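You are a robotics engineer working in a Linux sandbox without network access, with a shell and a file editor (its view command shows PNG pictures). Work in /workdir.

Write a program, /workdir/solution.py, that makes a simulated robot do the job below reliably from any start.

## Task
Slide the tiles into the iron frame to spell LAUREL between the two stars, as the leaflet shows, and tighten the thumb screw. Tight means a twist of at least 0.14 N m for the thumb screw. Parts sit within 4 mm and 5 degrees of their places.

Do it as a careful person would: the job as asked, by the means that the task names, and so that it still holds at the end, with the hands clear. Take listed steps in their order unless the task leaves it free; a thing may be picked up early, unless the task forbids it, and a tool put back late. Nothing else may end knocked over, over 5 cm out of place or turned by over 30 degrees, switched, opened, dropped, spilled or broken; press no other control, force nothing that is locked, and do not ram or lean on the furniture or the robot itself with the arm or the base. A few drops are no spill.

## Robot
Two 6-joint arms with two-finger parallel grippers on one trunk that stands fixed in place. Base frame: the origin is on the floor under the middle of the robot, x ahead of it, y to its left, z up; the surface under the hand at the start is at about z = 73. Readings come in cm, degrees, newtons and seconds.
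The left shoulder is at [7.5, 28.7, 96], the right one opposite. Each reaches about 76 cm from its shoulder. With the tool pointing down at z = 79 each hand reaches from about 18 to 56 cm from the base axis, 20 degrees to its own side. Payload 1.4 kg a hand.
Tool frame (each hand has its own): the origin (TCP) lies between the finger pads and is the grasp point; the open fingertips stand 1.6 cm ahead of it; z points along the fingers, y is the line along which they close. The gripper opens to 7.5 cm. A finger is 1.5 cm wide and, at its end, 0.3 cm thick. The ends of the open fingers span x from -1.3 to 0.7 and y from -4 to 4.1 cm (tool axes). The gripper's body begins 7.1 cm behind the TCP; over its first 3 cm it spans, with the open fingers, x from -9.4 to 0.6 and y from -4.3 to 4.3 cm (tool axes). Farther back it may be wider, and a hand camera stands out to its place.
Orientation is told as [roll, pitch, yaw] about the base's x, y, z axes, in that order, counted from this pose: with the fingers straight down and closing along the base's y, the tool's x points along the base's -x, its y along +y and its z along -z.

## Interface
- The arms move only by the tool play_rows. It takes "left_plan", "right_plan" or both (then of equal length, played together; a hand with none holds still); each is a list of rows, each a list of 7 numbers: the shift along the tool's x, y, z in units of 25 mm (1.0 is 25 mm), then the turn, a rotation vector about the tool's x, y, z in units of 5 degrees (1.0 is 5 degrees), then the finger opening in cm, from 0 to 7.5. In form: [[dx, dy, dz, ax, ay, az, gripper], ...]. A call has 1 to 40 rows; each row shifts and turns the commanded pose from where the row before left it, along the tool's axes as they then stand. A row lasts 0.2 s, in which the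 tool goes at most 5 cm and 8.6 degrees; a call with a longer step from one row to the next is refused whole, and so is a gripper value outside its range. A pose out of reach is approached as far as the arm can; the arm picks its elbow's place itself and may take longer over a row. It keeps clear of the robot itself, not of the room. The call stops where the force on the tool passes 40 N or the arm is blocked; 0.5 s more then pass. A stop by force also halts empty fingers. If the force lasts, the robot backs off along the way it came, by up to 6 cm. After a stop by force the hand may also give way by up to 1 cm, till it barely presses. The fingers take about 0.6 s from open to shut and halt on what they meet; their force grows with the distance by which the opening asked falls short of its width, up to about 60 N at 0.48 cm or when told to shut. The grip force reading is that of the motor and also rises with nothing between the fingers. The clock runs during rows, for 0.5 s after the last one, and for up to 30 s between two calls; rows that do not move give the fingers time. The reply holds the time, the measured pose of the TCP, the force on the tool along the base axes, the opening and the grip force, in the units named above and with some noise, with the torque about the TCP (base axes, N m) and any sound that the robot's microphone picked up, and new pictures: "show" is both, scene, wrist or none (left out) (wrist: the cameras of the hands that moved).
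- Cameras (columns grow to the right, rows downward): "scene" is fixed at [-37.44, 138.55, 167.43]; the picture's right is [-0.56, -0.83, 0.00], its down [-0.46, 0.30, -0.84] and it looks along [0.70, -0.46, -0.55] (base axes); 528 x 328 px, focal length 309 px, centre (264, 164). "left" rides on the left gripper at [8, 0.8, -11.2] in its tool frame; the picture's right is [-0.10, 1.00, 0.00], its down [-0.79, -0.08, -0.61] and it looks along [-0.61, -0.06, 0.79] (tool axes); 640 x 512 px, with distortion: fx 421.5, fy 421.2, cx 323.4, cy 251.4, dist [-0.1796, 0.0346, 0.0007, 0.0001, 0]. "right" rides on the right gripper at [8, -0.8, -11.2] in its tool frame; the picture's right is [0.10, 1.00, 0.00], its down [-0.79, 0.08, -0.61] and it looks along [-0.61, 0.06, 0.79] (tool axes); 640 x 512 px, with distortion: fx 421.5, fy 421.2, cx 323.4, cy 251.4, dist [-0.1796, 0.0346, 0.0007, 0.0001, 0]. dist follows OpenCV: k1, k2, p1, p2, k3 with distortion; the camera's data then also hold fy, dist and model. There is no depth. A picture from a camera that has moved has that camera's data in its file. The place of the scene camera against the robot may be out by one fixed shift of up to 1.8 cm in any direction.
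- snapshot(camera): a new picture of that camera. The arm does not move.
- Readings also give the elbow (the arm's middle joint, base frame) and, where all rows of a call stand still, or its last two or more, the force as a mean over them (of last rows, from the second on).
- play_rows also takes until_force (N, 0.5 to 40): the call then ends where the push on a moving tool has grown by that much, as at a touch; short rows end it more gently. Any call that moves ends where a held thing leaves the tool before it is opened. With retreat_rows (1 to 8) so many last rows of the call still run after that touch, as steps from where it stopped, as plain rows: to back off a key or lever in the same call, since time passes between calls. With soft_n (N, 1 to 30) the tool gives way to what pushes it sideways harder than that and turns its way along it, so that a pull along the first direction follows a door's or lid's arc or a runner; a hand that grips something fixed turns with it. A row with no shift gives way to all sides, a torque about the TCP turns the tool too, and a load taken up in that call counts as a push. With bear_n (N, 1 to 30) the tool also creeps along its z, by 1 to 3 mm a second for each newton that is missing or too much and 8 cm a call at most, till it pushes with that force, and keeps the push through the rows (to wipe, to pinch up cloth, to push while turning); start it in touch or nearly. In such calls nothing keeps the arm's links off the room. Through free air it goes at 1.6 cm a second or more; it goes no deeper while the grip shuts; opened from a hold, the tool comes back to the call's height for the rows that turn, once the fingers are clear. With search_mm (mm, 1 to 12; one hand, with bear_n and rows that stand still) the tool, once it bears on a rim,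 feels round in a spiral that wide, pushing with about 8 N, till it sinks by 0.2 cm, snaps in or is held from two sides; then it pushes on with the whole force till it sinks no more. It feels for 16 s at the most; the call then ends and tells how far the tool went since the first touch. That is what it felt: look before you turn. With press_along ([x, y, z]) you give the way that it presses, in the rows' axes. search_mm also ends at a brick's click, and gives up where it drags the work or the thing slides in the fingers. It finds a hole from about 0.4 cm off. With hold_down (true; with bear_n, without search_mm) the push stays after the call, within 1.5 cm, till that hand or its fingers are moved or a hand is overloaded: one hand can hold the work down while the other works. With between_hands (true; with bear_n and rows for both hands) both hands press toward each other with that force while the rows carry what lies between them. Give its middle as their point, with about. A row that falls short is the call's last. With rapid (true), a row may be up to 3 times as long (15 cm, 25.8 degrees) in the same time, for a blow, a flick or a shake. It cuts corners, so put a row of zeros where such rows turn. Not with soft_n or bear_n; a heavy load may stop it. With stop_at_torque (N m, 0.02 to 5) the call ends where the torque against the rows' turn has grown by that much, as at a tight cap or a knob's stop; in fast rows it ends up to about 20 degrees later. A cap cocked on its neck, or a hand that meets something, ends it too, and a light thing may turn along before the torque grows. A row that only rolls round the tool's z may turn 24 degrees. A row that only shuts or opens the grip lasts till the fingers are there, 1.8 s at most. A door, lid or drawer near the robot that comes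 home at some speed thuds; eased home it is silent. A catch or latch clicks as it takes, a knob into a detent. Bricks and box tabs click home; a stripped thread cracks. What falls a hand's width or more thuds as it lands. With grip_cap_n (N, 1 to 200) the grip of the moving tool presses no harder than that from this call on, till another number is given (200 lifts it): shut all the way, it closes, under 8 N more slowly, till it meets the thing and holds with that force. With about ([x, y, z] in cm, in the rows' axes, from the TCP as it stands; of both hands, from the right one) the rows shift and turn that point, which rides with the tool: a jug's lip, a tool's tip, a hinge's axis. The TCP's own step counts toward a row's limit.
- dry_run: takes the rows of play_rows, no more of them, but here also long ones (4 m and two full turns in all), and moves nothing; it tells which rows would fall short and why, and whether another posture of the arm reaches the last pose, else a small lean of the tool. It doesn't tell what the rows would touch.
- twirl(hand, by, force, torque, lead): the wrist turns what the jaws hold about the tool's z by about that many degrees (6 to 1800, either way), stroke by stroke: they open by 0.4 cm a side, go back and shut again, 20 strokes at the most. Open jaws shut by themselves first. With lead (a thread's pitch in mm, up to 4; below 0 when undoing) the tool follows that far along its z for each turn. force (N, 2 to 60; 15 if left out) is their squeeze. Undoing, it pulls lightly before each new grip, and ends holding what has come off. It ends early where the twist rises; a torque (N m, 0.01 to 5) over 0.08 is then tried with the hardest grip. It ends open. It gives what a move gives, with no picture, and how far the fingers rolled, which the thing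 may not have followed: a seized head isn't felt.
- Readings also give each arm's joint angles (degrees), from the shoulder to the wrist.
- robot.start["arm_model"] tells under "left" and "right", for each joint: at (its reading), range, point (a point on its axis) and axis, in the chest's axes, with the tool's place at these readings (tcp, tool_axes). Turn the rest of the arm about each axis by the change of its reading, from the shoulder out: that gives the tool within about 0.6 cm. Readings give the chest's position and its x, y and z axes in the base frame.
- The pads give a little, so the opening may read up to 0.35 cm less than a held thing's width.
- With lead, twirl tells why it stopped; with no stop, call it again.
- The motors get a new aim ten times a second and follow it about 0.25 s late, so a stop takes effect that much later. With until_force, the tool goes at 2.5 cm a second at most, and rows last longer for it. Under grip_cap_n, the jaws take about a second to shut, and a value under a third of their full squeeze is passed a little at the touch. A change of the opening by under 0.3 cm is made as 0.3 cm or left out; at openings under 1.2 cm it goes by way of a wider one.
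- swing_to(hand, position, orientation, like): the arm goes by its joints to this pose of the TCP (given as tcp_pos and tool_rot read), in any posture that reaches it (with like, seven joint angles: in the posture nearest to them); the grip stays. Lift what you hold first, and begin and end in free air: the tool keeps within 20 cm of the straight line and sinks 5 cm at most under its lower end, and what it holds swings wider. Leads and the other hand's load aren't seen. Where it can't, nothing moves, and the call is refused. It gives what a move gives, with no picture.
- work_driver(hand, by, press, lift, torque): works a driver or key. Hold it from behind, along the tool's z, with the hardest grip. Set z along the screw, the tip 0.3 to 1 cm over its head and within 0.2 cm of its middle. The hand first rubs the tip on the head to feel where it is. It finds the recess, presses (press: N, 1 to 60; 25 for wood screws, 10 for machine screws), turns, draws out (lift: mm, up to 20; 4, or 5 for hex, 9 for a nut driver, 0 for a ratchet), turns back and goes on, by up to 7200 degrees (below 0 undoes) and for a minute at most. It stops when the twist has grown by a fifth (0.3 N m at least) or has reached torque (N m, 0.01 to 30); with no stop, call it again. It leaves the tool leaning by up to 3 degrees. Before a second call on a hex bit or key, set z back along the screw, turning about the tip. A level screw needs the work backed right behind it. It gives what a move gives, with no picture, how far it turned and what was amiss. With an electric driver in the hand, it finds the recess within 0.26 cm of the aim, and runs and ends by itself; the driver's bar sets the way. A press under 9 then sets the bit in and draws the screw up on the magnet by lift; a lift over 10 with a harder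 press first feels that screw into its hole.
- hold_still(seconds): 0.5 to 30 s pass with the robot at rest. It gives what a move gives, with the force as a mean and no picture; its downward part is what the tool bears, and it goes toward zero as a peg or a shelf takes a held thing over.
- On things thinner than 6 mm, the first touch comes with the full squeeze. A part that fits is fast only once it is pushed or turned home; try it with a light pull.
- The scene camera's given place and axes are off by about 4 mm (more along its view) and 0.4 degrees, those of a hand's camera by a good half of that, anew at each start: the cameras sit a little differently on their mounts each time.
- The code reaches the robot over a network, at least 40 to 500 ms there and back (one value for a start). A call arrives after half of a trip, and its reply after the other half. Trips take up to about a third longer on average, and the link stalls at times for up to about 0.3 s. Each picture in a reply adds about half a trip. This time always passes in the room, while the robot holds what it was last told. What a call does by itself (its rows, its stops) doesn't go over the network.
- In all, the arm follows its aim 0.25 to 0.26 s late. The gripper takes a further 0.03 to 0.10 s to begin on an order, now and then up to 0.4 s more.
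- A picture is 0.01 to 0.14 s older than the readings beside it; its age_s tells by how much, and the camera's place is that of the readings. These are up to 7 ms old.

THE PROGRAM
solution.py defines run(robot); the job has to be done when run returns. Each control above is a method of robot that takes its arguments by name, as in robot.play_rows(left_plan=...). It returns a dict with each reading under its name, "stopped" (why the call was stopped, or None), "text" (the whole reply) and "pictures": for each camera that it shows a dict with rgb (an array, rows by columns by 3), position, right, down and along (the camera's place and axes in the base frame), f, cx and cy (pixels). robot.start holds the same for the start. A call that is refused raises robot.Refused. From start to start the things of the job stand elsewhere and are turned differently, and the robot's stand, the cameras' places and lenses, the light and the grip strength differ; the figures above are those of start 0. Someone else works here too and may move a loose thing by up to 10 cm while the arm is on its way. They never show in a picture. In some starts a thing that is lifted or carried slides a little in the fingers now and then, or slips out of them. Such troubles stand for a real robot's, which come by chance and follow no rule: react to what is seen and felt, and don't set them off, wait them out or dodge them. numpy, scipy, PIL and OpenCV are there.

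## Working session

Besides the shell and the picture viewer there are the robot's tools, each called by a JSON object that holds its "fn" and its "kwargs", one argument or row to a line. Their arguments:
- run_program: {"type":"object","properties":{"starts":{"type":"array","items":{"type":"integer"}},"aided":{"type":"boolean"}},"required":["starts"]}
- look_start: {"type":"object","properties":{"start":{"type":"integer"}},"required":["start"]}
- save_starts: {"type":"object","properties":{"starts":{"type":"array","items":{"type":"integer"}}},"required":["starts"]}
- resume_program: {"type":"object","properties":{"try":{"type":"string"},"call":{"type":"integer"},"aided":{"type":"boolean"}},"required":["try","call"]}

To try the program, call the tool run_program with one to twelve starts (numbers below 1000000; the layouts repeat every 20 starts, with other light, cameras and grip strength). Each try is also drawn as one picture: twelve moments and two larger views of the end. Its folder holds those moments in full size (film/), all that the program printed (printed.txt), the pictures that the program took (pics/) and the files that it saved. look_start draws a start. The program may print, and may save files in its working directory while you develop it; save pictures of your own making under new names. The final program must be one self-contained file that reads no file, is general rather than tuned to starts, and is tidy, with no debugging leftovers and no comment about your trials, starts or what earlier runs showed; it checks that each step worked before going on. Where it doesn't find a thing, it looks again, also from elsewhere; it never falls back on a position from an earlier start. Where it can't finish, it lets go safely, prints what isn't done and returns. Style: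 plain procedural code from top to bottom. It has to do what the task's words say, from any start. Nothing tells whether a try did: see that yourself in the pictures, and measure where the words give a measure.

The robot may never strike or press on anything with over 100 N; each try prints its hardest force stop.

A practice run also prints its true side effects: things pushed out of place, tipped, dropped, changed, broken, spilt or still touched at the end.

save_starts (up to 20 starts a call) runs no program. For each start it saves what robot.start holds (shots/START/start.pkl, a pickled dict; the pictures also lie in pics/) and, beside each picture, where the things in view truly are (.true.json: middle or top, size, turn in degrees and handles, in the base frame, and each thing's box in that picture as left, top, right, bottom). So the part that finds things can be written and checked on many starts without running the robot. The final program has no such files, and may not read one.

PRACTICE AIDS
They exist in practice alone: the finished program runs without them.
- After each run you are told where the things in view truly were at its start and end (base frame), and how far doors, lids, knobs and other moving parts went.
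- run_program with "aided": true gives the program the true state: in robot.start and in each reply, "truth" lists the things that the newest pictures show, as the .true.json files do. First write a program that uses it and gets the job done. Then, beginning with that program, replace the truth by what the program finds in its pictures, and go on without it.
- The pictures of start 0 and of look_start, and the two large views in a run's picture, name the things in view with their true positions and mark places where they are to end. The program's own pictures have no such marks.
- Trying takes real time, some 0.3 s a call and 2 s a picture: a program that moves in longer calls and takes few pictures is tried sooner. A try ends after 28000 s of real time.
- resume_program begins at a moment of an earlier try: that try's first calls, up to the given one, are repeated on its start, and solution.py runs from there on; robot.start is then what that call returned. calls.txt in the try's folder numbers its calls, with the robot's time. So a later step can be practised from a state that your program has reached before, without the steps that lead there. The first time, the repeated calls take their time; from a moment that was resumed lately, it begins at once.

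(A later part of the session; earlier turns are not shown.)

```bash
cd /workdir && cat dev/p3_vision.py
```

```text
# ---------------------------------------------------------------- pictures

def look(arm):
    reply = arm["robot"].snapshot(camera=arm["hand"])
    if arm["hand"] + "_tcp_pos" in reply:
        take_readings(arm, reply)
    return make_view(arm, reply["pictures"][arm["hand"]])


def make_view(arm, picture):
    """A hand camera's picture as colour layers, with its lens, its pose and what the gripper hides."""
    r, g, b = cv2.split(cv2.GaussianBlur(np.float32(picture["rgb"] / arm["tint"]), (0, 0), 0.7))
    warm = np.maximum(r, g)
    view = dict(layers=[r, b, 250 * (b - warm) / (b + warm + 20), g - 1.45 * b], green=g,
                focal=np.array([picture["f"], picture["fy"]]), centre=np.array([picture["cx"], picture["cy"]]),
                dist=np.array(picture["dist"], float), pose=chain(arm["pose"], arm["mount"]),
                hidden=np.zeros(r.shape, np.uint8))
    finger = np.array([[x, y, z] for x, z, thick in ((-0.1, 0, 0.33), (1.0, 0, 0.33), (-0.1, 6.9, 2.5), (7.0, 6.9, 2.5))
                       for y in (0, thick)]) + LEFT * arm["width"] / 2
    for side in (-1, 1):
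        hide(view, arm["pose"], finger * [1, side, 1], 3)
    hide(view, arm["pose"], [[x, y, z] for x in (0, 10) for y in (-6, -3, 0, 3, 6) for z in (8.7, 10.5)], 3)
    return view


def project(view, points):
    X = (np.asarray(points, float).reshape(-1, 3) - view["pose"][0]) @ view["pose"][1]
    x, y = np.clip(X[:, :2] / np.maximum(X[:, 2:], 1e-3), -3, 3).T
    k1, k2, p1, p2, k3 = view["dist"]
    r2 = x * x + y * y
    gain = 1 + r2 * (k1 + r2 * (k2 + r2 * k3))
    bent = np.stack([x * gain + 2 * p1 * x * y + p2 * (r2 + 2 * x * x),
                     y * gain + 2 * p2 * x * y + p1 * (r2 + 2 * y * y)], 1)
    return bent * view["focal"] + view["centre"]


def sample(image, pixels, outside=0):
    flat = pixels.reshape(-1, 2).astype(np.float32)
    grid = np.resize(flat, (len(flat) // 1000 + 1, 1000, 2))
    values = cv2.remap(image, grid, None, cv2.INTER_LINEAR, borderValue=outside)
    return values.ravel()[:len(flat)].reshape(pixels.shape[:-1])


def visible(view, pixels):
    return sample(view["hidden"], pixels, 255) == 0


def hide(view, pose, corners, margin):
    """Mark the pixels that a convex thing with these corners covers."""
    hull = cv2.convexHull(np.round(project(view, pose[0] + np.array(corners) @ pose[1].T)).astype(np.int32))
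    cv2.fillConvexPoly(view["hidden"], hull, 255)
    cv2.polylines(view["hidden"], [hull], True, 255, 2 * margin)


def flat_view(view, layer, pose, xs, ys):
    """A layer as it lies on the xy plane of the pose, and where it can be seen."""
    p, R = pose
    pixels = project(view, p + xs[:, None, None] * R[:, 0] + ys[:, None] * R[:, 1]).reshape(len(xs), len(ys), 2)
    return sample(view["layers"][layer], pixels), visible(view, pixels)


def calibrate_camera(arm):
    """Correct the camera's colours by the grey gripper, and its place on the hand by the open fingertips."""
    view, (p, R) = look(arm), arm["pose"]
    gripper = cv2.erode(view["hidden"], np.ones((25, 25))) > 0
    grey = np.array([image[gripper].mean() for image in (view["layers"][RED], view["green"], view["layers"][BLUE])])
    arm["tint"] = arm["tint"] * grey / grey.mean()
    tips = [p + R @ [-0.05, side * (arm["width"] / 2 + 0.15), 0.05] for side in (-1, 1)]
    seen = []
    for u, v in np.round(project(view, tips)).astype(int):
        patch = cv2.resize(view["green"][v - 25:v + 26, u - 25:u + 26], None, fx=4, fy=4)
        dark = patch < (np.percentile(patch, 5) + np.median(patch[:40])) / 2
        _, labels, stats, _ = cv2.connectedComponentsWithStats(dark.astype(np.uint8))
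        if len(stats) < 2:
            return False
        rows, columns = np.nonzero(labels == 1 + np.argmax(stats[1:, cv2.CC_STAT_AREA]))
        end = np.array([columns[rows < rows.min() + 12].mean() + 0.5, rows.min()])
        seen.append(end / 4 - 0.5 + [u - 25, v - 25])
    offset = np.zeros(3)
    for _ in range(3):
        miss = (seen - project(view, tips - offset)).ravel()
        J = np.array([(project(view, tips - offset - 0.01 * e) - project(view, tips - offset)).ravel()
                      for e in np.eye(3)]).T / 0.01
        offset = offset + np.linalg.lstsq(J, miss, rcond=None)[0]
    if np.abs(miss).max() > 2 or np.linalg.norm(offset) > 0.9:
        return False
    arm["mount"] = shifted(arm["mount"], R.T @ offset)
    return True


# ---------------------------------------------------------------- fitting shapes to pictures
# A shape is a function from the camera's place, in the thing's axes, to points on its edges.
# Each row holds the point, the edge's direction, the direction to its brighter side and the layer.

def edge(a, b, bright, layer, step=0.2):
    a, b = np.array(a, float), np.array(b, float)
    points = np.linspace(a, b, max(2, round(np.linalg.norm(b - a) / step)))
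    return np.c_[points, np.tile(np.r_[unit(b - a), bright, layer], (len(points), 1))]


def tile_shape(eye):
    """The long sides and the borders of the blue and yellow stripes."""
    edges = []
    for s in (-1, 1):
        for x, bright, layer in ((2.814, -s, BLUE), (3.097, s, BLUE), (3.23, -s, RED),
                                 (3.76 if s * eye[0] > 3.75 else 3.71, -s, INK)):
            edges.append(edge((s * x, -1.45, 0), (s * x, 1.45, 0), bright * AHEAD, layer, 0.3))
        edges.append(edge((-2.5, s * 1.742, 0), (2.5, s * 1.742, 0), -s * LEFT, BLUE))
    return np.vstack(edges)


def star_shape(eye):
    """A tile with the four points of its star."""
    flanks = np.array([[(0.55, 0.393, 0), (1.35, 0.135, 0)], [(0.376, 0.55, 0), (0.12, 1.25, 0)]])
    quarters = [(x, y, 0) for x in (-1, 1) for y in (-1, 1)]
    return np.vstack([tile_shape(eye), *(edge(a * out, b * out, out, RED, 0.1) for a, b in flanks for out in quarters)])


def frame_shape(eye):
    """The frame's outline against the board, seen from the robot's side."""
    half, foot, wall, lip, length = 4.245, -0.655, 0.43, 0.98, 30.4
    edges = [edge((-half, a, foot), (-half, b, foot), -AHEAD, RED)
             for a, b in ((0.2, 1.1), (3.7, 5.0), (8.5, 12.0), (18.5, 22.0), (25.8, 26.9))]
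    edges.append(edge((half, 0.2, wall), (half, BAY_LENGTH - 0.7, wall), AHEAD, RED))
    edges.append(edge((half, BAY_LENGTH, wall + 0.15), (half, BAY_LENGTH, lip - 0.1), -LEFT, RED))
    edges.append(edge((half, BAY_LENGTH + 0.2, lip), (half, length - 0.3, lip), AHEAD, RED, 0.4))
    z = 0 if eye[1] > 0 else -0.2
    edges.append(edge((-3, 0, z), (3, 0, z), -LEFT, RED))
    if eye[1] < length:
        edges.append(edge((-3.8, length, lip), (3.8, length, lip), LEFT, RED))
    scroll = np.array([[4.354, 5.25, -0.18], [4.964, 8.26, -0.18], [6.566, 11.27, -0.18], [7.03, 13.6, -0.18]])
    for half_scroll in (scroll, scroll * [1, -1, 1] + 30.96 * LEFT):
        for rod in (half_scroll * [-1, 1, 1], half_scroll[1:]):
            for a, b in zip(rod, rod[1:]):
                across = unit(np.cross(b - a, a - eye))
                for out in (across, -across):
                    edges.append(edge(a + 0.15 * (b - a) + 0.19 * out, b - 0.15 * (b - a) + 0.19 * out, out, RED, 0.3))
    edges = np.vstack(edges)
    x, z = edges[:, 0], edges[:, 2]
    return edges[(x <= half) | (z + (eye[2] - z) * (x - half) / np.maximum(x - eye[0], 0.1) > lip + 0.2)]


def screw_parts():
    """Points on the rims of head, collar and thread."""
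    return [np.array([[r * np.cos(a), r * np.sin(a), z - SCREW_LENGTH] for r, z in rims
                      for a in np.linspace(0, 2 * np.pi, round(50 * r), endpoint=False)]) for rims in SCREW_RIMS]


def across(sight):
    """Two axes at right angles to the line of sight, as columns."""
    return np.linalg.svd(sight[None])[2][1:].T


def flatten(points, eye, plane):
    """Where the eye sees the points on the plane through the origin that faces it."""
    return np.float32(points @ plane / (1 - points @ eye / (eye @ eye))[..., None])


def screw_shape(eye):
    """The outline of the brass screw."""
    plane = across(eye)
    hulls = [part[cv2.convexHull(flatten(part, eye, plane), returnPoints=False)[:, 0]] for part in screw_parts()]
    edges = []
    for hull in hulls:
        others = [flatten(other, eye, plane) for other in hulls if other is not hull]
        for a, b in zip(hull, np.roll(hull, 1, 0)):
            for point in np.linspace(a, b, 2 * max(1, round(np.linalg.norm(b - a) / 0.12)) + 1)[1::2]:
                if all(cv2.pointPolygonTest(other, flatten(point, eye, plane), True) < -0.08 for other in others):
                    edges.append(np.r_[point, unit(b - a), hull.mean(0) - point, BRASS])
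    return np.array(edges)


def edge_strength(view, edges, pixels, along, normal):
    """How well each of the trial pixels (edge point, trial, 2) looks like its edge."""
    strength = np.zeros(pixels.shape[:2])
    for layer, image in enumerate(view["layers"]):
        k = edges[:, 9] == layer
        if k.any():
            for t in (-1.5, 0, 1.5):
                centre = pixels[k] + t * along[k, None]
                strength[k] += sample(image, centre + normal[k, None]) - sample(image, centre - normal[k, None])
    return strength / 3 * visible(view, pixels)


def fit(view, guess, shape, search=10, slack=5.0):
    """The pose near the guess at which the shape's edges lie on those of the picture.

    search is how many pixels, and slack about how many degrees, the guess may be off.
    Gives the pose, the share of the edge points in sight that agree, and their number.
    """
    p, R = guess
    stiffness = np.repeat([1 / 2.0, 1 / np.radians(slack)], 3) ** 2
    for stage, span in enumerate((8, 6, 4, 3, 3)):
        edges = shape(R.T @ (view["pose"][0] - p))
        points = p + edges[:, :3] @ R.T
        pixels = project(view, points)
        along = unit(project(view, points + 0.02 * edges[:, 3:6] @ R.T) - pixels + 1e-9)
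        normal = along[:, ::-1] * [1, -1]
        bright = project(view, points + 0.02 * edges[:, 6:9] @ R.T) - pixels
        normal *= np.sign((normal * bright).sum(1))[:, None]
        if stage == 0:
            steps = np.arange(-search, search + 1, 2.0)
            shifts = np.stack(np.meshgrid(steps, steps), -1).reshape(-1, 2)
            score = np.clip(edge_strength(view, edges, pixels[:, None] + shifts, along, normal), 0, 25).sum(0)
            pixels = pixels + shifts[np.argmax(cv2.GaussianBlur(score.reshape(len(steps), -1), (0, 0), 1))]
        seen = visible(view, pixels)
        if seen.sum() < 15:
            return guess, 0.0, 0
        edges, pixels, along, normal = edges[seen], pixels[seen], along[seen], normal[seen]

        offsets = np.arange(-span - 1, span + 1.1, 0.5)
        profile = edge_strength(view, edges, pixels[:, None] + offsets[:, None] * normal[:, None], along, normal)
        k = 1 + np.argmax((profile * np.exp(-0.5 * (offsets / span / 1.5) ** 2))[:, 1:-1], 1)
        before, peak, after = (profile[np.arange(len(k)), k + i] for i in (-1, 0, 1))
        found = (peak > 6) & (peak >= before) & (peak >= after)
        fine = 0.25 * found * (before - after) / np.minimum(before - 2 * peak + after, -1e-6)
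        targets = pixels + (offsets[k] + fine)[:, None] * normal

        for scale in (span, span / 2, span / 4):
            points = p + edges[:, :3] @ R.T
            pixels = project(view, points)
            miss = ((targets - pixels) * normal).sum(1)
            nudges = [*np.eye(3), *(np.cross(e, points - p) for e in np.eye(3))]
            J = np.stack([((project(view, points + 1e-4 * n) - pixels) * normal).sum(1) for n in nudges], 1) / 1e-4
            weight = found / (1 + (miss / scale) ** 2) ** 2
            back = np.r_[guess[0] - p, turn_of(guess[1] @ R.T)]
            step = np.linalg.solve(J.T @ (weight[:, None] * J) + np.diag(stiffness),
                                   J.T @ (weight * miss) + stiffness * back)
            p, R = p + step[:3], turn(step[3:]) @ R
    good = found & (np.abs(miss) < 1.2)
    return (p, R), good.mean(), good.sum()


def best_fit(view, guesses, shape, search, slack):
    return max((fit(view, guess, shape, search, slack) for guess in guesses), key=lambda result: result[1] * result[2])


# ---------------------------------------------------------------- finding the things

def glyph(letter):
    k = GLYPH_NAMES.index(letter)
    cells = np.array([[".+#".index(c) / 2 for c in row.split()[k]] for row in GLYPHS.split("\n")[1:-1]], np.float32)
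    return cv2.GaussianBlur(cv2.resize(cells, (60, 75)), (0, 0), 1.5)


def ink_on(view, pose, half_width=1.5):
    """The dark strokes round the origin of the pose, upright and in the scale of the glyphs."""
    red, seen = flat_view(view, RED, pose, np.linspace(2.22, -2.22, 75),
                          np.linspace(half_width + 0.175, -half_width - 0.175, round(half_width * 40) + 8))
    white = cv2.morphologyEx(red, cv2.MORPH_CLOSE, np.ones((21, 25)))
    ink = np.clip(((white - red) / (white + 10) - 0.1) / 0.3, 0, 1) * seen
    return cv2.GaussianBlur(ink, (0, 0), 2)[:, 4:-4], seen[:, 4:-4]


def likeness(a, b, seen):
    if seen.mean() < 0.6:
        return 0.0
    a, b = a[seen] - a[seen].mean(), b[seen] - b[seen].mean()
    return a @ b / np.sqrt((a @ a + 1) * (b @ b + 1))


def read_tile(view, guesses, search, slack):
    """The tile near the guesses as (letter, pose), or None."""
    pose, share, count = best_fit(view, guesses, tile_shape, search, slack)
    if share < 0.7 or count < 70:
        return None
    ink, seen = ink_on(view, pose)
    scores = [(likeness(ink, glyph(letter)[::way, ::way], seen), letter, way)
              for letter in GLYPH_NAMES for way in ((1,) if letter == "*" else (1, -1))]
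    (best, letter, way), (second, _, _) = sorted(scores, reverse=True)[:2]
    if best < 0.7 or best - second < 0.06:
        return None
    return letter, pose if way > 0 else chain(pose, at(yaw=180))


def table_map(view, layer, height, cell):
    """A layer as seen from above at this height, and the function from its cells to places."""
    corner = np.array([15.0, view["pose"][0][1] - 40])
    image, seen = flat_view(view, layer, at(*corner, height), np.arange(0, 58, cell), np.arange(0, 80, cell))
    return image, seen, lambda cells: corner + cell * np.asarray(cells)


def find_stripes(view):
    """The two ends of each blue stripe in sight, as they fall on a level plane."""
    height, stripes = TABLE + 3, []
    ink, seen, place = table_map(view, INK, height, 0.1)
    _, labels, stats, _ = cv2.connectedComponentsWithStats(((ink > 30) & seen).astype(np.uint8))
    for k in np.flatnonzero((stats[:, cv2.CC_STAT_AREA] > 40) & (stats[:, cv2.CC_STAT_AREA] < 450)):
        points = place(np.argwhere(labels == k))
        spread, axes = np.linalg.eigh(np.cov(points.T))
        width, length = np.sqrt(12 * np.abs(spread))
        if width < 1.2 and 2.2 < length < 4.8:
            stripes.append(np.c_[points.mean(0) + np.outer([-0.5, 0.5], axes[:, 1]) * length, [height, height]])
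    return stripes


def tile_beside(view, stripe):
    """The tile that has this stripe at one end and lies to its right, level or leaning, as (letter, pose), or None."""
    eye, poses = view["pose"][0], []
    for skew in np.linspace(-0.03, 0.03, 7):
        rays = (stripe - eye) * [[1 + skew], [1 - skew]]
        a, b = eye + rays * TILE_WIDTH / np.linalg.norm(rays[1] - rays[0])
        x, y = unit(np.cross(b - a, UP)), unit(b - a)
        end = (a + b) / 2, np.c_[x, y, np.cross(x, y)]
        poses += [chain(end, at(pitch=pitch), at(STRIPE_X)) for pitch in range(-36, 37, 2)]
    other = np.linspace([STRIPE_X, -1.6, 0], [STRIPE_X, 1.6, 0], 12)
    pixels = project(view, [p + other @ R.T for p, R in poses]).reshape(len(poses), -1, 2)
    blue = np.clip(sample(view["layers"][INK], pixels) / 45, 0, 1) * visible(view, pixels)
    scores = blue.mean(1) - [tilt_of(R) / 150 for _, R in poses]
    for _ in range(3):
        k = np.argmax(scores)
        tile = scores[k] > 0.6 and read_tile(view, [poses[k]], 6, 15.0)
        if tile:
            return tile
        scores[np.linalg.norm(pixels.mean(1) - pixels[k].mean(0), axis=1) < 8] = 0
    return None


def find_tiles(view):
    """All tiles in sight as (letter, pose), found by their blue stripes."""
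    tiles = []
    for stripe in find_stripes(view):
        for way in (1, -1):
            tile = tile_beside(view, stripe[::way])
            if tile and all(np.linalg.norm(tile[1][0] - pose[0]) > 2 or tile[0] != name for name, pose in tiles):
                tiles.append(tile)
    return tiles


def fit_frame(view, guess, search, offsets=(0,)):
    """The frame near the guess, laid level about the place of its channel nearest to the camera, or None."""
    guesses = [shifted(guess, [x, y, 0]) for x in offsets for y in offsets]
    pose, share, count = best_fit(view, guesses, frame_shape, search, 2.0)
    if share < 0.6 or count < 55 or tilt_of(pose[1]) > 5:
        return None
    near = at(y=np.clip(seen_from(pose, view["pose"])[0][1], 0, CHANNEL_LENGTH))
    return chain(at(*chain(pose, near)[0], yaw=angles_of(pose[1])[2]), undo(near))


def find_frame(view):
    """The frame, found by the dark rectangle of its open end, or None."""
    height, cell = TABLE + 2.4, 0.25
    red, seen, place = table_map(view, RED, height, cell)
    dark = (seen * np.where(red < 0.42 * np.percentile(red[seen], 85), 1, -1)).astype(np.float32)
    x, y = np.mgrid[-40:41, -40:41] * cell
    best = []
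    for yaw in range(-30, 31, 3):
        u, v, _ = np.tensordot(angles(yaw=-yaw)[:, :2], [x, y + 4], 1)
        inside, around = (abs(u) < 4.2) & (v > 0) & (v < 12), (abs(u) < 6.2) & (v > -2.5) & (v < 6)
        pattern = (inside / inside.sum() - (around & ~inside) / (around & ~inside).sum()).astype(np.float32)
        score = cv2.filter2D(dark, -1, pattern, borderType=cv2.BORDER_CONSTANT)
        best.append((score.max(), yaw, np.unravel_index(score.argmax(), score.shape)))
    score, yaw, cells = max(best)
    return fit_frame(view, at(*(place(cells) - [0, 4]), height - 0.2, yaw=yaw), 14) if score > 1.2 else None


def fit_screw(view, guess, search, slack, held=False):
    """The screw near the guess, or None. Between shut fingers its rim shows against them."""
    if held:
        view = dict(view, hidden=np.zeros_like(view["hidden"]))
    (p, R), share, _ = fit(view, guess, screw_shape, search, slack)
    span = np.linspace(-0.5, 0.5, 6)
    brass = brass_on(view, (p, across(p - view["pose"][0])), span)
    if share < 0.45 or brass.mean() < 0.2:
        return None
    return p, turn(np.cross(guess[1][:, 2], R[:, 2])) @ guess[1]


def brass_on(view, pose, span):
    """A square of the pose's xy plane with 1 for brass, -1 for anything else and 0 where it is hidden."""
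    (brass, seen), (red, _) = (flat_view(view, layer, pose, span, span) for layer in (BRASS, RED))
    return np.float32(seen * np.clip((brass / (red + 20) - 0.1) / 0.05, -1, 1))


def spot_screw(view):
    """Roughly where the screw's head is, found as a brass disc, or None."""
    height, cell = TABLE + 3, 0.15
    brass, seen, place = table_map(view, BRASS, height, cell)
    brass = 250 * brass / (table_map(view, RED, height, cell)[0] + 20)
    radius = np.hypot(*np.mgrid[-20:21, -20:21]) * cell
    disc, ring = radius < 1.2, (radius > 2.1) & (radius < 3)
    score = cv2.filter2D(brass, -1, disc / disc.sum()) - cv2.filter2D(np.maximum(brass, -20), -1, ring / ring.sum())
    score *= cv2.erode(seen.astype(np.uint8), disc.astype(np.uint8))
    return np.r_[place(np.unravel_index(score.argmax(), score.shape)), height] if score.max() > 20 else None


def find_screw(view, near, votes=0.0):
    """The screw near this place, however it lies, or None.

    Each of SCREW_POSES gets as its votes the area of brass that its outline covers.
    An array of votes collects them over pictures from several sides.
    """
    cell, eye = 0.1, view["pose"][0] - near
    plane, parts = across(eye), screw_parts()
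    brass = brass_on(view, (near, plane), cell * np.arange(-50, 51))
    matches = []
    for tilt, yaw, bonus in SCREW_POSES:
        R, tries = angles(pitch=tilt, yaw=yaw), []
        for size in 1.04 ** np.arange(-6, 7):
            cover = np.zeros((57, 57), np.uint8)
            for part in parts:
                corners = 28 + size * flatten(part @ R.T, eye / size, plane)[:, ::-1] / cell
                cv2.fillConvexPoly(cover, cv2.convexHull(np.int32(16 * corners)), 255, cv2.LINE_AA, 4)
            _, area, _, (j, i) = cv2.minMaxLoc(cv2.matchTemplate(brass, np.float32(cover / 255), cv2.TM_CCORR))
            tries.append((area * cell ** 2, view["pose"][0] + (plane @ [i - 22, j - 22] * cell - eye) / size))
        area, place = max(tries, key=lambda match: match[0])
        matches.append((area + bonus, (place, R)))
    votes += np.array([area for area, _ in matches])
    screw = fit_screw(view, matches[np.argmax(votes)][1], 4, 6.0)
    return screw if screw and TABLE - 1.5 < screw[0][2] < TABLE + 6.5 else None


def find_hole(view, floor):
    """The pose of the screw hole, found as a dark disc near the origin of this pose of the floor, or None."""
    cell = 0.03
    span = cell * np.arange(-32, 33)
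    red, seen = flat_view(view, RED, floor, span, span)
    if seen.mean() < 0.5:
        return None
    dark = seen * np.clip(1 - red / np.percentile(red[seen], 45), 0, 0.5)
    radius = cell * np.hypot(*np.mgrid[-18:19, -18:19])
    disc, ring = radius < 0.3, (radius > 0.34) & (radius < 0.54)
    score = cv2.filter2D(dark, -1, disc / disc.sum() - ring / ring.sum())[16:-16, 16:-16]
    i, j = np.unravel_index(score.argmax(), score.shape)
    return chain(floor, at(span[i + 16], span[j + 16])) if score.max() > 0.18 else None


def tile_in_channel(view, frame, letter, low, high):
    """Where between low and high along the channel this letter stands upright, or None."""
    half = (high - low) / 2 + 1.5
    ink, seen = ink_on(view, chain(frame, at(0, (low + high) / 2, TILE_THICKNESS)), half)
    pattern = glyph(letter)
    scores = [likeness(ink[:, k:k + 60], pattern, seen[:, k:k + 60]) for k in range(ink.shape[1] - 59)]
    return high - 0.05 * np.argmax(scores) if max(scores) > 0.7 else None
```

```bash
cd /workdir && cat dev/p4_job.py
```

```text
# ---------------------------------------------------------------- looking round

class Stuck(Exception):
    """The job cannot go on."""


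def take_arm(job, hand):
    """The arm of this hand, once the other one is out of its way."""
    park(job["left" if hand == "right" else "right"])
    return job[hand]


def apart(a, b):
    return np.linalg.norm((a[0] - b[0])[:2])


def forget_tile(job, pose):
    job["tiles"] = [tile for tile in job["tiles"] if apart(tile[1], pose) > 2.5]


def note_tile(job, letter, pose):
    forget_tile(job, pose)
    job["tiles"].append((letter, pose))


def home_of(index):
    return CHANNEL_LENGTH - (index + 0.5) * TILE_WIDTH


def loose_tiles(job, letter):
    """The known tiles with this letter that are not yet at home in the frame."""
    def at_home(pose):
        (x, y, _), R = seen_from(job["frame"], pose)
        return abs(x) < 1.5 and R[0, 0] > 0.98 and any(SIGN[k] == letter and abs(y - home_of(k)) < 2.5
                                                       for k in range(job["placed"]))
    return [pose for name, pose in job["tiles"] if name == letter and not at_home(pose)]


def level(arm, view, up):
    """Take this direction of the view for the vertical, which tells how the arm's readings lean."""
    arm.update(bend=turn(np.cross(unit(up), UP)) @ arm["bend"], levelled=True)
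    take_readings(arm, arm["reply"])
    view["pose"] = chain(arm["pose"], arm["mount"])


def scan(job, arm):
    """Note all that this hand's camera sees."""
    view = look(arm)
    tiles = find_tiles(view)
    if len(tiles) > 1 and not arm["levelled"]:
        level(arm, view, np.median([pose[1][:, 2] for _, pose in tiles], axis=0))
        tiles = find_tiles(view)
    for tile in tiles:
        note_tile(job, *tile)
    place = spot_screw(view)
    if place is not None and find_screw(view, place):
        job["screw"] = at(*place)
    if arm["hand"] == "right":
        job["frame"] = find_frame(view) or job["frame"]


def view_of(arm, x, y):
    """A pose from which the camera sees this place and its surroundings below the fingertips."""
    poses = [chain(at(x, y, TABLE + 3, pitch=-pitch), at(-5, 0, 20)) for pitch in (10, 15, 20, 25, 30)]
    return next((pose for pose in poses if in_reach(arm, pose)), None)


def search(job, what, found, near=None):
    """Look over the table from one place after another, beginning near a given pose, until found()."""
    places = [(x, side * y) for x, y in ((50, 22), (46, 10), (60, 28), (34, 8), (44, 40), (60, 8), (32, 28))
              for side in (1, -1)]
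    if near:
        places = [near[0][:2]] + sorted(places, key=lambda place: np.linalg.norm(near[0][:2] - place))
    for x, y in places:
        if found():
            return
        hand = "left" if y > 4 else "right"
        pose = view_of(job[hand], x, y)
        if pose:
            arm = take_arm(job, hand)
            arm["grip"] = WIDE
            travel(arm, pose, CLEAR, pace=4)
            scan(job, arm)
    if not found():
        raise Stuck(what + " is nowhere to be seen")


def measure_frame(job, view, tile):
    """Bring the frame's pose up to date from a close picture with this tile before it. True if it shows the frame."""
    hide(view, tile, [[x * TILE_LENGTH, y * TILE_WIDTH, z] for x in (-0.5, 0.5) for y in (-0.5, 0.5)
                      for z in (0, -TILE_THICKNESS)], 2)
    frame = fit_frame(view, job["frame"], 20, offsets=(0, -1.3, 1.3)) or find_frame(view)
    job["frame"] = frame or job["frame"]
    return frame is not None


def measure_tile(view, letter, guess):
    """The pose of the tile with this letter that lies at the guess or near it, or None."""
    tile = read_tile(view, [chain(guess, at(pitch=pitch)) for pitch in (0, -4, 4)], 30, 10.0)
    if tile and tile[0] == letter:
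        return tile[1]
    poses = [pose for name, pose in find_tiles(view) if name == letter and apart(pose, guess) < 3]
    return poses[0] if poses else None


# ---------------------------------------------------------------- tiles

def tile_grasps(flips=(0,)):
    """Poses of the hand on a tile. Leaning the fingers forward lets the arm reach farther."""
    return [chain(at(yaw=flip), at(-0.8, 0, 0.15 - TILE_THICKNESS, pitch=-lean))
            for lean in (22, 28, 34, 12, 0, -12) for flip in flips]


def backed_off(pose, by=3.5):
    return chain(pose, at(z=by))


def body_corners(pose):
    """The low corners of the camera and the gripper's body."""
    return pose[0] + np.array([[x, y, z] for x, z in ((-9.1, 11.5), (10, 8.7)) for y in (-4.3, 4.3)]) @ pose[1].T


def can_take(arm, tile, grasp):
    pose = chain(tile, grasp)
    return body_corners(pose)[:, 2].min() > WORK_TOP and in_reach(arm, pose, backed_off(pose))


def grasp_for_frame(job, tile):
    """A grasp with which the right hand can take this tile and set it into the frame, or None."""
    bay = chain(job["frame"], at(0, 3, TILE_THICKNESS, pitch=NOSE_DOWN))
    return next((grasp for grasp in tile_grasps() if can_take(job["right"], tile, grasp)
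                 and in_reach(job["right"], chain(bay, grasp))), None)


def is_seated(job, tile):
    """Whether the tile lies upright on the floor of the bay."""
    (x, y, z), R = seen_from(job["frame"], tile)
    rises_by = z + np.abs(R[2, :2]) @ [TILE_LENGTH / 2, TILE_WIDTH / 2] - TILE_THICKNESS
    return abs(x) < 0.6 and 1.5 < y < BAY_LENGTH and R[0, 0] > 0.99 and rises_by < 0.28


def hover_over(job, arm, letter, tile, grasp):
    """Bring the open hand over the tile and give its pose as seen from there, or None."""
    forget_tile(job, tile)
    arm["grip"] = TILE_WIDTH + 2
    travel(arm, backed_off(chain(tile, grasp)), CLEAR)
    view = look(arm)
    seen = measure_tile(view, letter, tile)
    if seen and tilt_of(seen[1]) < 2:
        level(arm, view, seen[1][:, 2] + UP)
        seen = measure_tile(view, letter, seen)
    if seen is None:
        search(job, f"the {letter} tile", lambda: loose_tiles(job, letter), near=tile)
        return None
    note_tile(job, letter, seen)
    if arm["hand"] == "right" and apart(seen, chain(job["frame"], at(y=3))) < 3:
        measure_frame(job, view, seen)
    return seen


def pick_tile(job, arm, letter, tile, grasp):
    """Take the tile below the hand and lift it. Gives its pose in the hand, or None."""
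    move(arm, backed_off(chain(tile, grasp), 1.8), chain(tile, grasp), pace=1.0)
    for _ in range(3):
        tile = measure_tile(look(arm), letter, tile)
        if tile is None:
            break
        miss = tile[1].T @ (arm["pose"][0] - chain(tile, grasp)[0])
        if abs(miss[0]) < 0.5 and abs(miss[1]) < 0.4 and abs(miss[2]) < 0.15:
            break
        move(arm, chain(tile, grasp), pace=1.0, touching=True)
    if tile is not None:
        set_grip(arm, 0, grip_cap_n=TILE_SQUEEZE)
        if abs(arm["width"] - TILE_WIDTH) < 0.45 and rise(arm, max(1.2, CARRY - arm["pose"][0][2])):
            lifted = measure_tile(look(arm), letter, chain(arm["pose"], undo(grasp)))
            if lifted and np.linalg.norm(seen_from(lifted, arm["pose"])[0] - grasp[0]) < 1.5:
                forget_tile(job, tile)
                return seen_from(arm["pose"], lifted)
    return None


def lost_tile(job, arm, letter):
    """Withdraw from a tile that is not held as it should be, find where it lies now, and make it the next one."""
    where = arm["pose"]
    set_down(arm)
    job["tiles"] = [tile for tile in job["tiles"] if tile[0] != letter or apart(tile[1], where) > 6]
    known = len(loose_tiles(job, letter))
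    search(job, f"the {letter} tile", lambda: len(loose_tiles(job, letter)) > known, near=where)
    found = min(loose_tiles(job, letter), key=lambda pose: apart(pose, where))
    job["tiles"] = [tile for tile in job["tiles"] if tile[0] != letter] + [(letter, found)]


def plan_relay(job, tile):
    """A hand, a grasp and a pose on the free table from which the right hand can go on with the tile."""
    others = [pose for _, pose in job["tiles"] if apart(pose, tile) > 1] + [job["screw"]] * bool(job["screw"])
    spots = [at(job["frame"][0][0] - 13.5, y, TABLE + TILE_THICKNESS, yaw=yaw)
             for y in (0, -9, 9) for yaw in (0, 45, -45, 90, -90)]
    spots = [spot for spot in spots if all(apart(spot, other) > 8.5 for other in others)]
    for hand in ("left", "right") if tile[0][1] > 0 else ("right", "left"):
        for grasp in tile_grasps(flips=(0, 180)):
            if can_take(job[hand], tile, grasp):
                for spot in spots:
                    if can_take(job[hand], spot, grasp) and grasp_for_frame(job, spot):
                        return hand, grasp, spot
    raise Stuck("a tile lies out of reach")


def relay_tile(job, letter, tile):
    """Move a tile that is too far or the wrong way round to the free table in front of the frame."""
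    hand, grasp, spot = plan_relay(job, tile)
    arm = take_arm(job, hand)
    tile = hover_over(job, arm, letter, tile, grasp)
    if tile is None:
        return
    held = pick_tile(job, arm, letter, tile, grasp)
    if held:
        goal = chain(spot, undo(held))
        if travel(arm, shifted(goal, 1.2 * UP), CARRY, pace=2.5):
            move(arm, shifted(goal, -0.5 * UP), pace=0.5, touching=True)
            note_tile(job, letter, chain(arm["pose"], held))
            return let_go(arm)
    lost_tile(job, arm, letter)


def seat_tile(job, arm, letter, held):
    """Set the held tile into the open bay: far end first, up against the far wall, then level.

    Gives the tile's pose after letting go, or None if it did not get that far.
    """
    room = min(BAY_LENGTH, home_of(job["placed"]) + TILE_WIDTH / 2 - 0.5)
    y = room - TILE_WIDTH / 2 - 0.65

    def hand_at(x, z, pitch):
        far_edge = at(TILE_LENGTH / 2, 0, -TILE_THICKNESS)
        return chain(job["frame"], at(TILE_LENGTH / 2 + x, y, z, pitch=pitch), undo(far_edge), undo(held))

    if not travel(arm, hand_at(-0.35, 2.0, NOSE_DOWN), CARRY, pace=2.5):
        return None
    lead = np.zeros(3)                  # makes up for what the arm keeps falling short by
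    for attempt in range(5):
        view = look(arm)
        tile = measure_tile(view, letter, chain(arm["pose"], held))
        if tile is None or not measure_frame(job, view, tile):
            return None
        held = seen_from(arm["pose"], tile)
        goal = hand_at(-0.35, 1.0, NOSE_DOWN)
        miss = goal[0] - arm["pose"][0]
        if np.abs(miss[:2]).max() < 0.2 and abs(miss[2]) < 0.5:
            break
        if attempt > 0:
            lead = np.clip(lead + 0.7 * miss, -0.6, 0.6)
        if not move(arm, shifted(goal, lead), pace=0.8):
            return None
    way = hand_at(-0.35, -0.3, NOSE_DOWN), hand_at(0.4, -0.3, NOSE_DOWN), hand_at(0.4, -0.3, 0)
    move(arm, *(shifted(pose, lead) for pose in way), pace=0.4, touching=True)
    set_grip(arm, PUSH_OPENING)
    view = look(arm)
    tile = measure_tile(view, letter, chain(job["frame"], at(0, y, TILE_THICKNESS)))
    return tile if tile and measure_frame(job, view, tile) else None


def pusher(frame, y, height, lean):
    """The hand's pose with the right fingertip here in the channel and the left one above the tiles."""
    return chain(frame, at(-1.0, y, height, roll=17, pitch=-lean), at(y=PUSH_OPENING / 2))


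def pushing_tip(arm, frame):
    return seen_from(frame, chain(arm["pose"], at(y=-arm["width"] / 2)))[0]


def plan_push(job, hands, start, end):
    """The first of these hands, with its lean, that can push from start to end without stretching."""
    for elbow in (58, 45, 30):
        for hand in hands:
            for lean in (22, 28, 34):
                if in_reach(job[hand], *(pusher(job["frame"], y, 0, lean) for y in (start, end)), elbow=elbow):
                    return hand, lean
    raise Stuck("the channel is out of reach")


def measure_channel(view, frame, letter, low, expected, high):
    """The frame, its floor set by the tile with this letter, and the tile's place along it or None."""
    frame = fit_frame(view, frame, 36) or frame
    y = tile_in_channel(view, frame, letter, low, high)
    tile = measure_tile(view, letter, chain(frame, at(0, y or expected, TILE_THICKNESS)))
    if tile is None:
        return frame, y
    x, y, z = seen_from(frame, tile)[0]
    return chain(frame, at(x, 0, z - TILE_THICKNESS)), y


def push_home(job, index, y, in_sight):
    """Slide the tile that is this far along the channel up to the others. Gives how far it got."""
    arm, frame, letter, home = job["right"], job["frame"], SIGN[index], home_of(index)
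    half, stalls = TILE_WIDTH / 2, 0
    while stalls < 4:
        side, way = y - half, home + 1.5 - y
        end = side + way / np.ceil(way / 8.5)
        hand, lean = plan_push(job, (arm["hand"], "left", "right"), side, end)
        pushing = in_sight and hand == arm["hand"]
        arm = take_arm(job, hand)
        arm["grip"] = PUSH_OPENING
        if pushing:
            _, tip, height = pushing_tip(arm, frame)
            if height > 0.6 or not -1.2 < tip - side < 0.15:
                tip = side - 0.7
                travel(arm, pusher(frame, tip, 0.2, lean), frame[0][2] + 2, pace=1.0)
            else:
                move(arm, pusher(frame, tip, 0.2, lean), pace=1.0, touching=True)
            move(arm, pusher(frame, end, 0.2, lean), pace=0.8, touching=True, until_force=10)
        else:
            travel(arm, pusher(frame, side - 0.7, 2.0 + stalls, lean), CLEAR)
        expected = np.clip(pushing_tip(arm, frame)[1] + half, y, home)
        frame, seen = measure_channel(look(arm), frame, letter, y - 1.5, expected, home + 1)
        in_sight = seen is not None
        stalls += not in_sight or (pushing and seen < y + 0.5)
        y = seen or y
        if pushing and in_sight and end > home - half + 1 and y > home - 0.6:
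            break
    move(arm, shifted(arm["pose"], -0.7 * frame[1][:, 1]), pace=1.0, touching=True)
    return y


def insert_tile(job, letter):
    """One go at the next tile, from wherever it lies. True once it is at home."""
    search(job, f"the {letter} tile", lambda: loose_tiles(job, letter))
    tile = min(loose_tiles(job, letter), key=lambda pose: (not is_seated(job, pose),
                                                          grasp_for_frame(job, pose) is None, -pose[0][0]))
    grasp = grasp_for_frame(job, tile)
    if grasp is None:
        relay_tile(job, letter, tile)
        return False
    arm = take_arm(job, "right")
    tile = hover_over(job, arm, letter, tile, grasp)
    if tile is None:
        return False
    held = pick_tile(job, arm, letter, tile, grasp)
    tile = held and seat_tile(job, arm, letter, held)
    if not (tile and is_seated(job, tile)):
        lost_tile(job, arm, letter)
        return False
    y = push_home(job, job["placed"], seen_from(job["frame"], tile)[0][1], in_sight=True)
    if y > home_of(job["placed"]) - 1.5:
        return True
    if y + TILE_WIDTH / 2 > BAY_LENGTH + 0.3:
        raise Stuck(f"the {letter} tile jams in the channel")
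    note_tile(job, letter, chain(job["frame"], at(0, y, TILE_THICKNESS)))
    return False
```

```bash
cd /workdir && cat dev/p5_screw.py dev/p6_run.py
```

```text
# ---------------------------------------------------------------- the thumb screw

def bearing(arm, place):
    """The direction from the shoulder to this place, in degrees."""
    x, y, _ = place - arm["chest"] - arm["model"]["point"][0]
    return np.degrees(np.arctan2(y, x))


def hand_on(place, yaw, lean, depth=0.4):
    """The hand's pose with a screw head at this place between its fingertips."""
    return chain(at(*place, pitch=-lean, yaw=yaw), at(-0.5, 0, -depth))


def screw_angles(screw):
    """By how many degrees a screw, given in the hand's axes, leans forward and sideways."""
    x, y, z = screw[1][:, 2]
    return np.degrees(np.arctan2(x, z)), np.degrees(np.arcsin(y))


def fit_to_set(held):
    lean, askew = screw_angles(held)
    return -13 < lean - SCREW_LEAN < 8 and abs(askew) < 10


def cheapest_pose(job, place, cost):
    """Of the hand's poses on a screw head at this place that are free and in reach, the one of least cost."""
    arm = job["right"]
    ahead = bearing(arm, place)
    poses = [(hand_on(place, ahead + aside, lean), aside)
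             for aside in range(-120, 121, 6) for lean in range(-36, 49, 4)]
    for pose, _ in sorted(poses, key=lambda choice: cost(choice[0]) + 0.05 * abs(choice[1])):
        x, _, z = body_corners(pose).T
        over_work = x > job["frame"][0][0] - 9
        if (z > np.where(over_work, WORK_TOP, TABLE + 1.8)).all() and in_reach(arm, pose, backed_off(pose)):
            return pose
    raise Stuck("the thumb screw lies out of reach")


def plan_screw_grasp(job, screw):
    """A grasp across the head: fit for setting the screw, or else for laying it down nearer to that."""
    def cost(pose):
        held = seen_from(pose, screw)
        lean, askew = screw_angles(held)
        regrasp = 20 + max(0, abs(lean - 6) - 90) + 0.1 * abs(tilt_of(pose[1]) - 15)
        tips = [seen_from(job["frame"], chain(pose, at(0.5, side * SCREW_OPENING / 2)))[0] for side in (-1, 1)]
        on_frame = any(abs(x) < 5 and -0.8 < y < CHANNEL_LENGTH + 1.3 and z < 0.6 for x, y, z in tips)
        return (abs(lean - SCREW_LEAN) if fit_to_set(held) else regrasp) + 3 * abs(askew) + 100 * on_frame
    return cheapest_pose(job, screw[0], cost)


def study_screw(job, arm):
    """The screw's pose from close pictures taken from several sides, or None."""
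    place, screw, votes = job["screw"][0], None, np.zeros(len(SCREW_POSES))
    arm["grip"] = WIDE
    for aside in (50, -50, 0):
        above = np.r_[place[:2], max(place[2], TABLE + 2.5)]
        poses = [backed_off(hand_on(above, bearing(arm, place) + aside, lean), 4.5) for lean in (35, 20, 5)]
        pose = next((pose for pose in poses if in_reach(arm, pose)), None)
        if pose:
            travel(arm, pose, CLEAR)
            screw = find_screw(look(arm), place, votes) or screw
            if screw is None:
                return None
            place = screw[0]
    return at(*place) if screw and tilt_of(screw[1]) < 12 else screw


def grip_screw(arm, screw, grasp):
    """Bring the open fingers by sight to this grasp on the screw and shut them. Gives the screw's pose, or None."""
    for _ in range(4):
        seen = fit_screw(look(arm), screw, 24, 2.0)
        if seen:
            screw, grasp = (seen[0], screw[1]), shifted(grasp, seen[0] - screw[0])
        if np.abs(arm["pose"][0] - grasp[0]).max() < 0.25:
            break
        move(arm, grasp, pace=1.0, touching=True)
    set_grip(arm, 0, grip_cap_n=SCREW_SQUEEZE)
    return screw if abs(arm["width"] - SCREW_WIDTH) < 0.6 else None


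def pick_screw(job, arm, screw):
    """Take the screw by its head and lift it. Gives its pose in the hand, or None."""
    grasp = plan_screw_grasp(job, screw)
    arm["grip"] = SCREW_OPENING
    travel(arm, backed_off(grasp, 3), CLEAR)
    screw = grip_screw(arm, screw, grasp)
    if screw is None:
        return None
    held = seen_from(arm["pose"], screw)
    held = at(*held[0] * [1, 0, 1], pitch=screw_angles(held)[0])
    rise(arm, max(2.0, CARRY + 0.7 - arm["pose"][0][2]))
    if arm["width"] < 1:
        return None
    screw = fit_screw(look(arm), chain(arm["pose"], held), 16, 8.0, held=True)
    return seen_from(arm["pose"], screw) if screw else held


def lay_screw_down(job, arm, held):
    """Lay the held screw on the free table, as nearly as may be on rim and tip with its top facing away."""
    x, y = job["frame"][0][0] - 13.5, -22
    facing = angles(yaw=bearing(arm, np.array([x, y, TABLE])))[:, 0]

    def cost(pose):
        R = pose[1] @ held[1]
        return abs(tilt_of(R) - SCREW_REST) + 10 * (1 - unit(R[:, 2] * [1, 1, 0] + 1e-9) @ facing)

    R = cheapest_pose(job, np.array([x, y, TABLE + 1.3]), cost)[1] @ held[1]
    job["screw"] = np.array([x, y, TABLE - (np.vstack(screw_parts()) @ R[2]).min()]), R
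    goal = chain(job["screw"], undo(held))
    if travel(arm, shifted(goal, 1.2 * UP), CARRY, pace=2.0):
        move(arm, shifted(goal, -0.3 * UP), pace=0.5, touching=True)


def hole_of(arm, site):
    """The hole's pose, with x away from the shoulder."""
    place = chain(site["star"], site["hole"])[0]
    return at(*place, yaw=bearing(arm, place))


def over_hole(arm, site, place):
    """The hand's pose with the screw upright and its tip at this place from the hole."""
    return chain(hole_of(arm, site), at(*place), at(z=SCREW_LENGTH), undo(site["held"]))


def measure_site(arm, site):
    """Bring the poses of held screw, last star and hole up to date. Gives the tip's place from the hole, or None."""
    view = look(arm)
    screw = fit_screw(view, chain(arm["pose"], site["held"]), 16, 8.0, held=True)
    if screw is None:
        return None
    site["held"], tip = seen_from(arm["pose"], screw), chain(screw, at(z=-SCREW_LENGTH))
    for part in screw_parts():
        hide(view, screw, part, 1)
    star, share, count = fit(view, site["star"], star_shape, 30, 1.0)
    if share < 0.7 or count < 55:
        return None
    site["star"] = at(*star[0], yaw=angles_of(star[1])[2])
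    if seen_from(hole_of(arm, site), tip)[0][1] < -0.5:
        hole = find_hole(view, chain(site["star"], site["hole"]))
        site["hole"] = seen_from(site["star"], hole) if hole else site["hole"]
    return seen_from(hole_of(arm, site), tip)[0]


def sink_tip(arm, site):
    """Steer the tip onto the slant on which the shoulder alone lowers it into the hole, and lower it.

    True once it has sunk in without tilting.
    """
    axes, lean, lowerings = hole_of(arm, site)[1], screw_angles(site["held"])[0], 0
    slant = axes.T @ forward(arm, arm["q"])[1][:3, 1]
    slant /= slant[2]
    for _ in range(14):
        tip = measure_site(arm, site)
        if tip is None or abs(screw_angles(site["held"])[0] - lean) > 3.5:
            return False
        if tip[2] < -0.06 and np.hypot(*tip[:2]) < 0.5:
            return True
        miss = [-0.03, 0.1, 0] + slant * tip[2] - tip
        if lowerings > 3 or miss.min() < -0.25:
            return False
        if miss.max() < (0.2 if lowerings else 0.09):
            lowerings += tip[2] < 0.5
            nudge(arm, axes @ slant * -0.25)
        else:
            nudge(arm, axes @ (miss + slant * (0.45 - tip[2])) * 0.65)
    return False


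def start_screw(job, arm, held):
    """Set the held screw into its hole and turn it until the thread has taken. True if that went well."""
    last = home_of(len(SIGN) - 1)
    site = dict(held=held, star=chain(job["frame"], at(0, last, TILE_THICKNESS)),
                hole=at(*HOLE - [0, last, TILE_THICKNESS]))
    aloft, hover = (-1.0, -1.4, 1.9), (-0.3, -0.7, 1.1)
    if not travel(arm, over_hole(arm, site, aloft), CARRY, pace=2.0):
        return False
    for _ in range(8):
        if measure_site(arm, site) is None or not fit_to_set(site["held"]):
            return False
        move(arm, over_hole(arm, site, aloft), over_hole(arm, site, hover), pace=0.6)
        if sink_tip(arm, site):
            down = (FLIP @ arm["pose"][1].T @ -UP).tolist()
            spin(arm, chain(arm["pose"], site["held"])[0], 90, step=4, bear_n=4, press_along=down)
            reset_aim(arm)
            job["screw"] = at(*chain(arm["pose"], site["held"])[0])
            return abs(arm["width"] - SCREW_WIDTH) < 0.3
        if not move(arm, shifted(arm["pose"], 1.2 * UP), over_hole(arm, site, aloft), pace=0.6, touching=True):
            return False
    return False


def twist_reading(arm):
    return arm["reply"][arm["hand"] + "_torque"][2]


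def wind_home(arm, screw, friction):
    """Turn the gripped screw on by up to 30 degrees, in small steps till it stops firmly. Gives the twist it bore."""
    twists = []
    while len(twists) < 15 and max(twists, default=0) < FIRM_TWIST:
        spin(arm, screw[0], 2, step=1)
        twists.append(twist_reading(arm) - friction)
    return np.mean(twists[-4:])


def tighten_screw(job, arm, screw):
    """Turn the screw that stands in its hole, stroke by stroke, until it is tight. True if it got so."""
    ahead = bearing(arm, screw[0])
    yaws = [ahead + aside for aside in range(90, -121, -10) if in_reach(arm, hand_on(screw[0], ahead + aside, 10))]
    if len(yaws) < 7:
        raise Stuck("the screw hole is out of reach")
    stroke, friction, twist = yaws[0] - yaws[-1] - 30, [0.05], 0.0
    arm["grip"] = SCREW_OPENING
    travel(arm, backed_off(hand_on(screw[0], yaws[0], 10), 2.5), CARRY + 1, pace=2.0)
    for _ in range(round(SCREW_TURNS * 360 / stroke)):
        screw = grip_screw(arm, screw, hand_on(screw[0], yaws[0], 10, 0.1))
        if screw is None:
            return False
        if twist < TWIST / 2 and spin(arm, screw[0], stroke, stop_at_torque=0.15):
            friction.append(twist_reading(arm))
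        else:
            twist = wind_home(arm, screw, np.clip(np.median(friction), 0, 0.1))
            if twist > TWIST:
                return True
        set_grip(arm, SCREW_OPENING)
        spin(arm, screw[0], angles_of(arm["pose"][1])[2] - yaws[0], step=8)
    if twist > TWIST / 2:
        raise Stuck("the fingers slip on the thumb screw")
    job["spins_free"] = True
    return False


def fasten_screw(job):
    """One go at the thumb screw, from wherever it is. True once it is tight."""
    search(job, "the thumb screw", lambda: job["screw"], near=job["right"]["pose"])
    arm = take_arm(job, "right")
    screw = study_screw(job, arm)
    job["screw"] = None
    if screw is None:
        return False
    if tilt_of(screw[1]) < 15 and apart(screw, chain(job["frame"], at(*HOLE))) < 1.2 and not job["spins_free"]:
        job["screw"] = screw
    else:
        job["spins_free"] = False
        held = pick_screw(job, arm, screw)
        ready = held and fit_to_set(held)
        if not (ready and start_screw(job, arm, held)):
            still_held = held and arm["width"] > 1
            if still_held:
                lay_screw_down(job, arm, held)
            let_go(arm)
            if ready and still_held:
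                push_home(job, len(SIGN) - 1, home_of(len(SIGN) - 1), in_sight=False)
            return False
        let_go(arm)
    tight = tighten_screw(job, arm, job["screw"])
    let_go(arm)
    return tight


# ---------------------------------------------------------------- the job

def prepare(job):
    for hand in ("left", "right"):
        park(job[hand])
        calibrate_camera(job[hand])
    search(job, "the frame", lambda: job["frame"] and job["left"]["levelled"] and job["right"]["levelled"])


def withdraw(arm):
    try:
        if arm["grip"] == 0:
            set_down(arm)
        park(arm)
    except arm["robot"].Refused as refusal:
        print(f"The {arm['hand']} hand cannot withdraw: {refusal}")


def run(robot):
    job = dict(left=new_arm(robot, "left"), right=new_arm(robot, "right"),
               tiles=[], frame=None, screw=None, placed=0, spins_free=False)
    try:
        prepare(job)
        for letter in SIGN:
            if not any(insert_tile(job, letter) for _ in range(14)):
                raise Stuck(f"the {letter} tile does not go in")
            job["placed"] += 1
        if not any(fasten_screw(job) for _ in range(24)):
            raise Stuck("the thumb screw does not go in")
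        print("Done: the tiles are in the frame and the thumb screw is tight.")
    except (Stuck, robot.Refused) as trouble:
        print(f"Not done: {trouble}. {job['placed']} of {len(SIGN)} tiles are in, and the thumb screw is not tight.")
    withdraw(job["right"])
    withdraw(job["left"])
```

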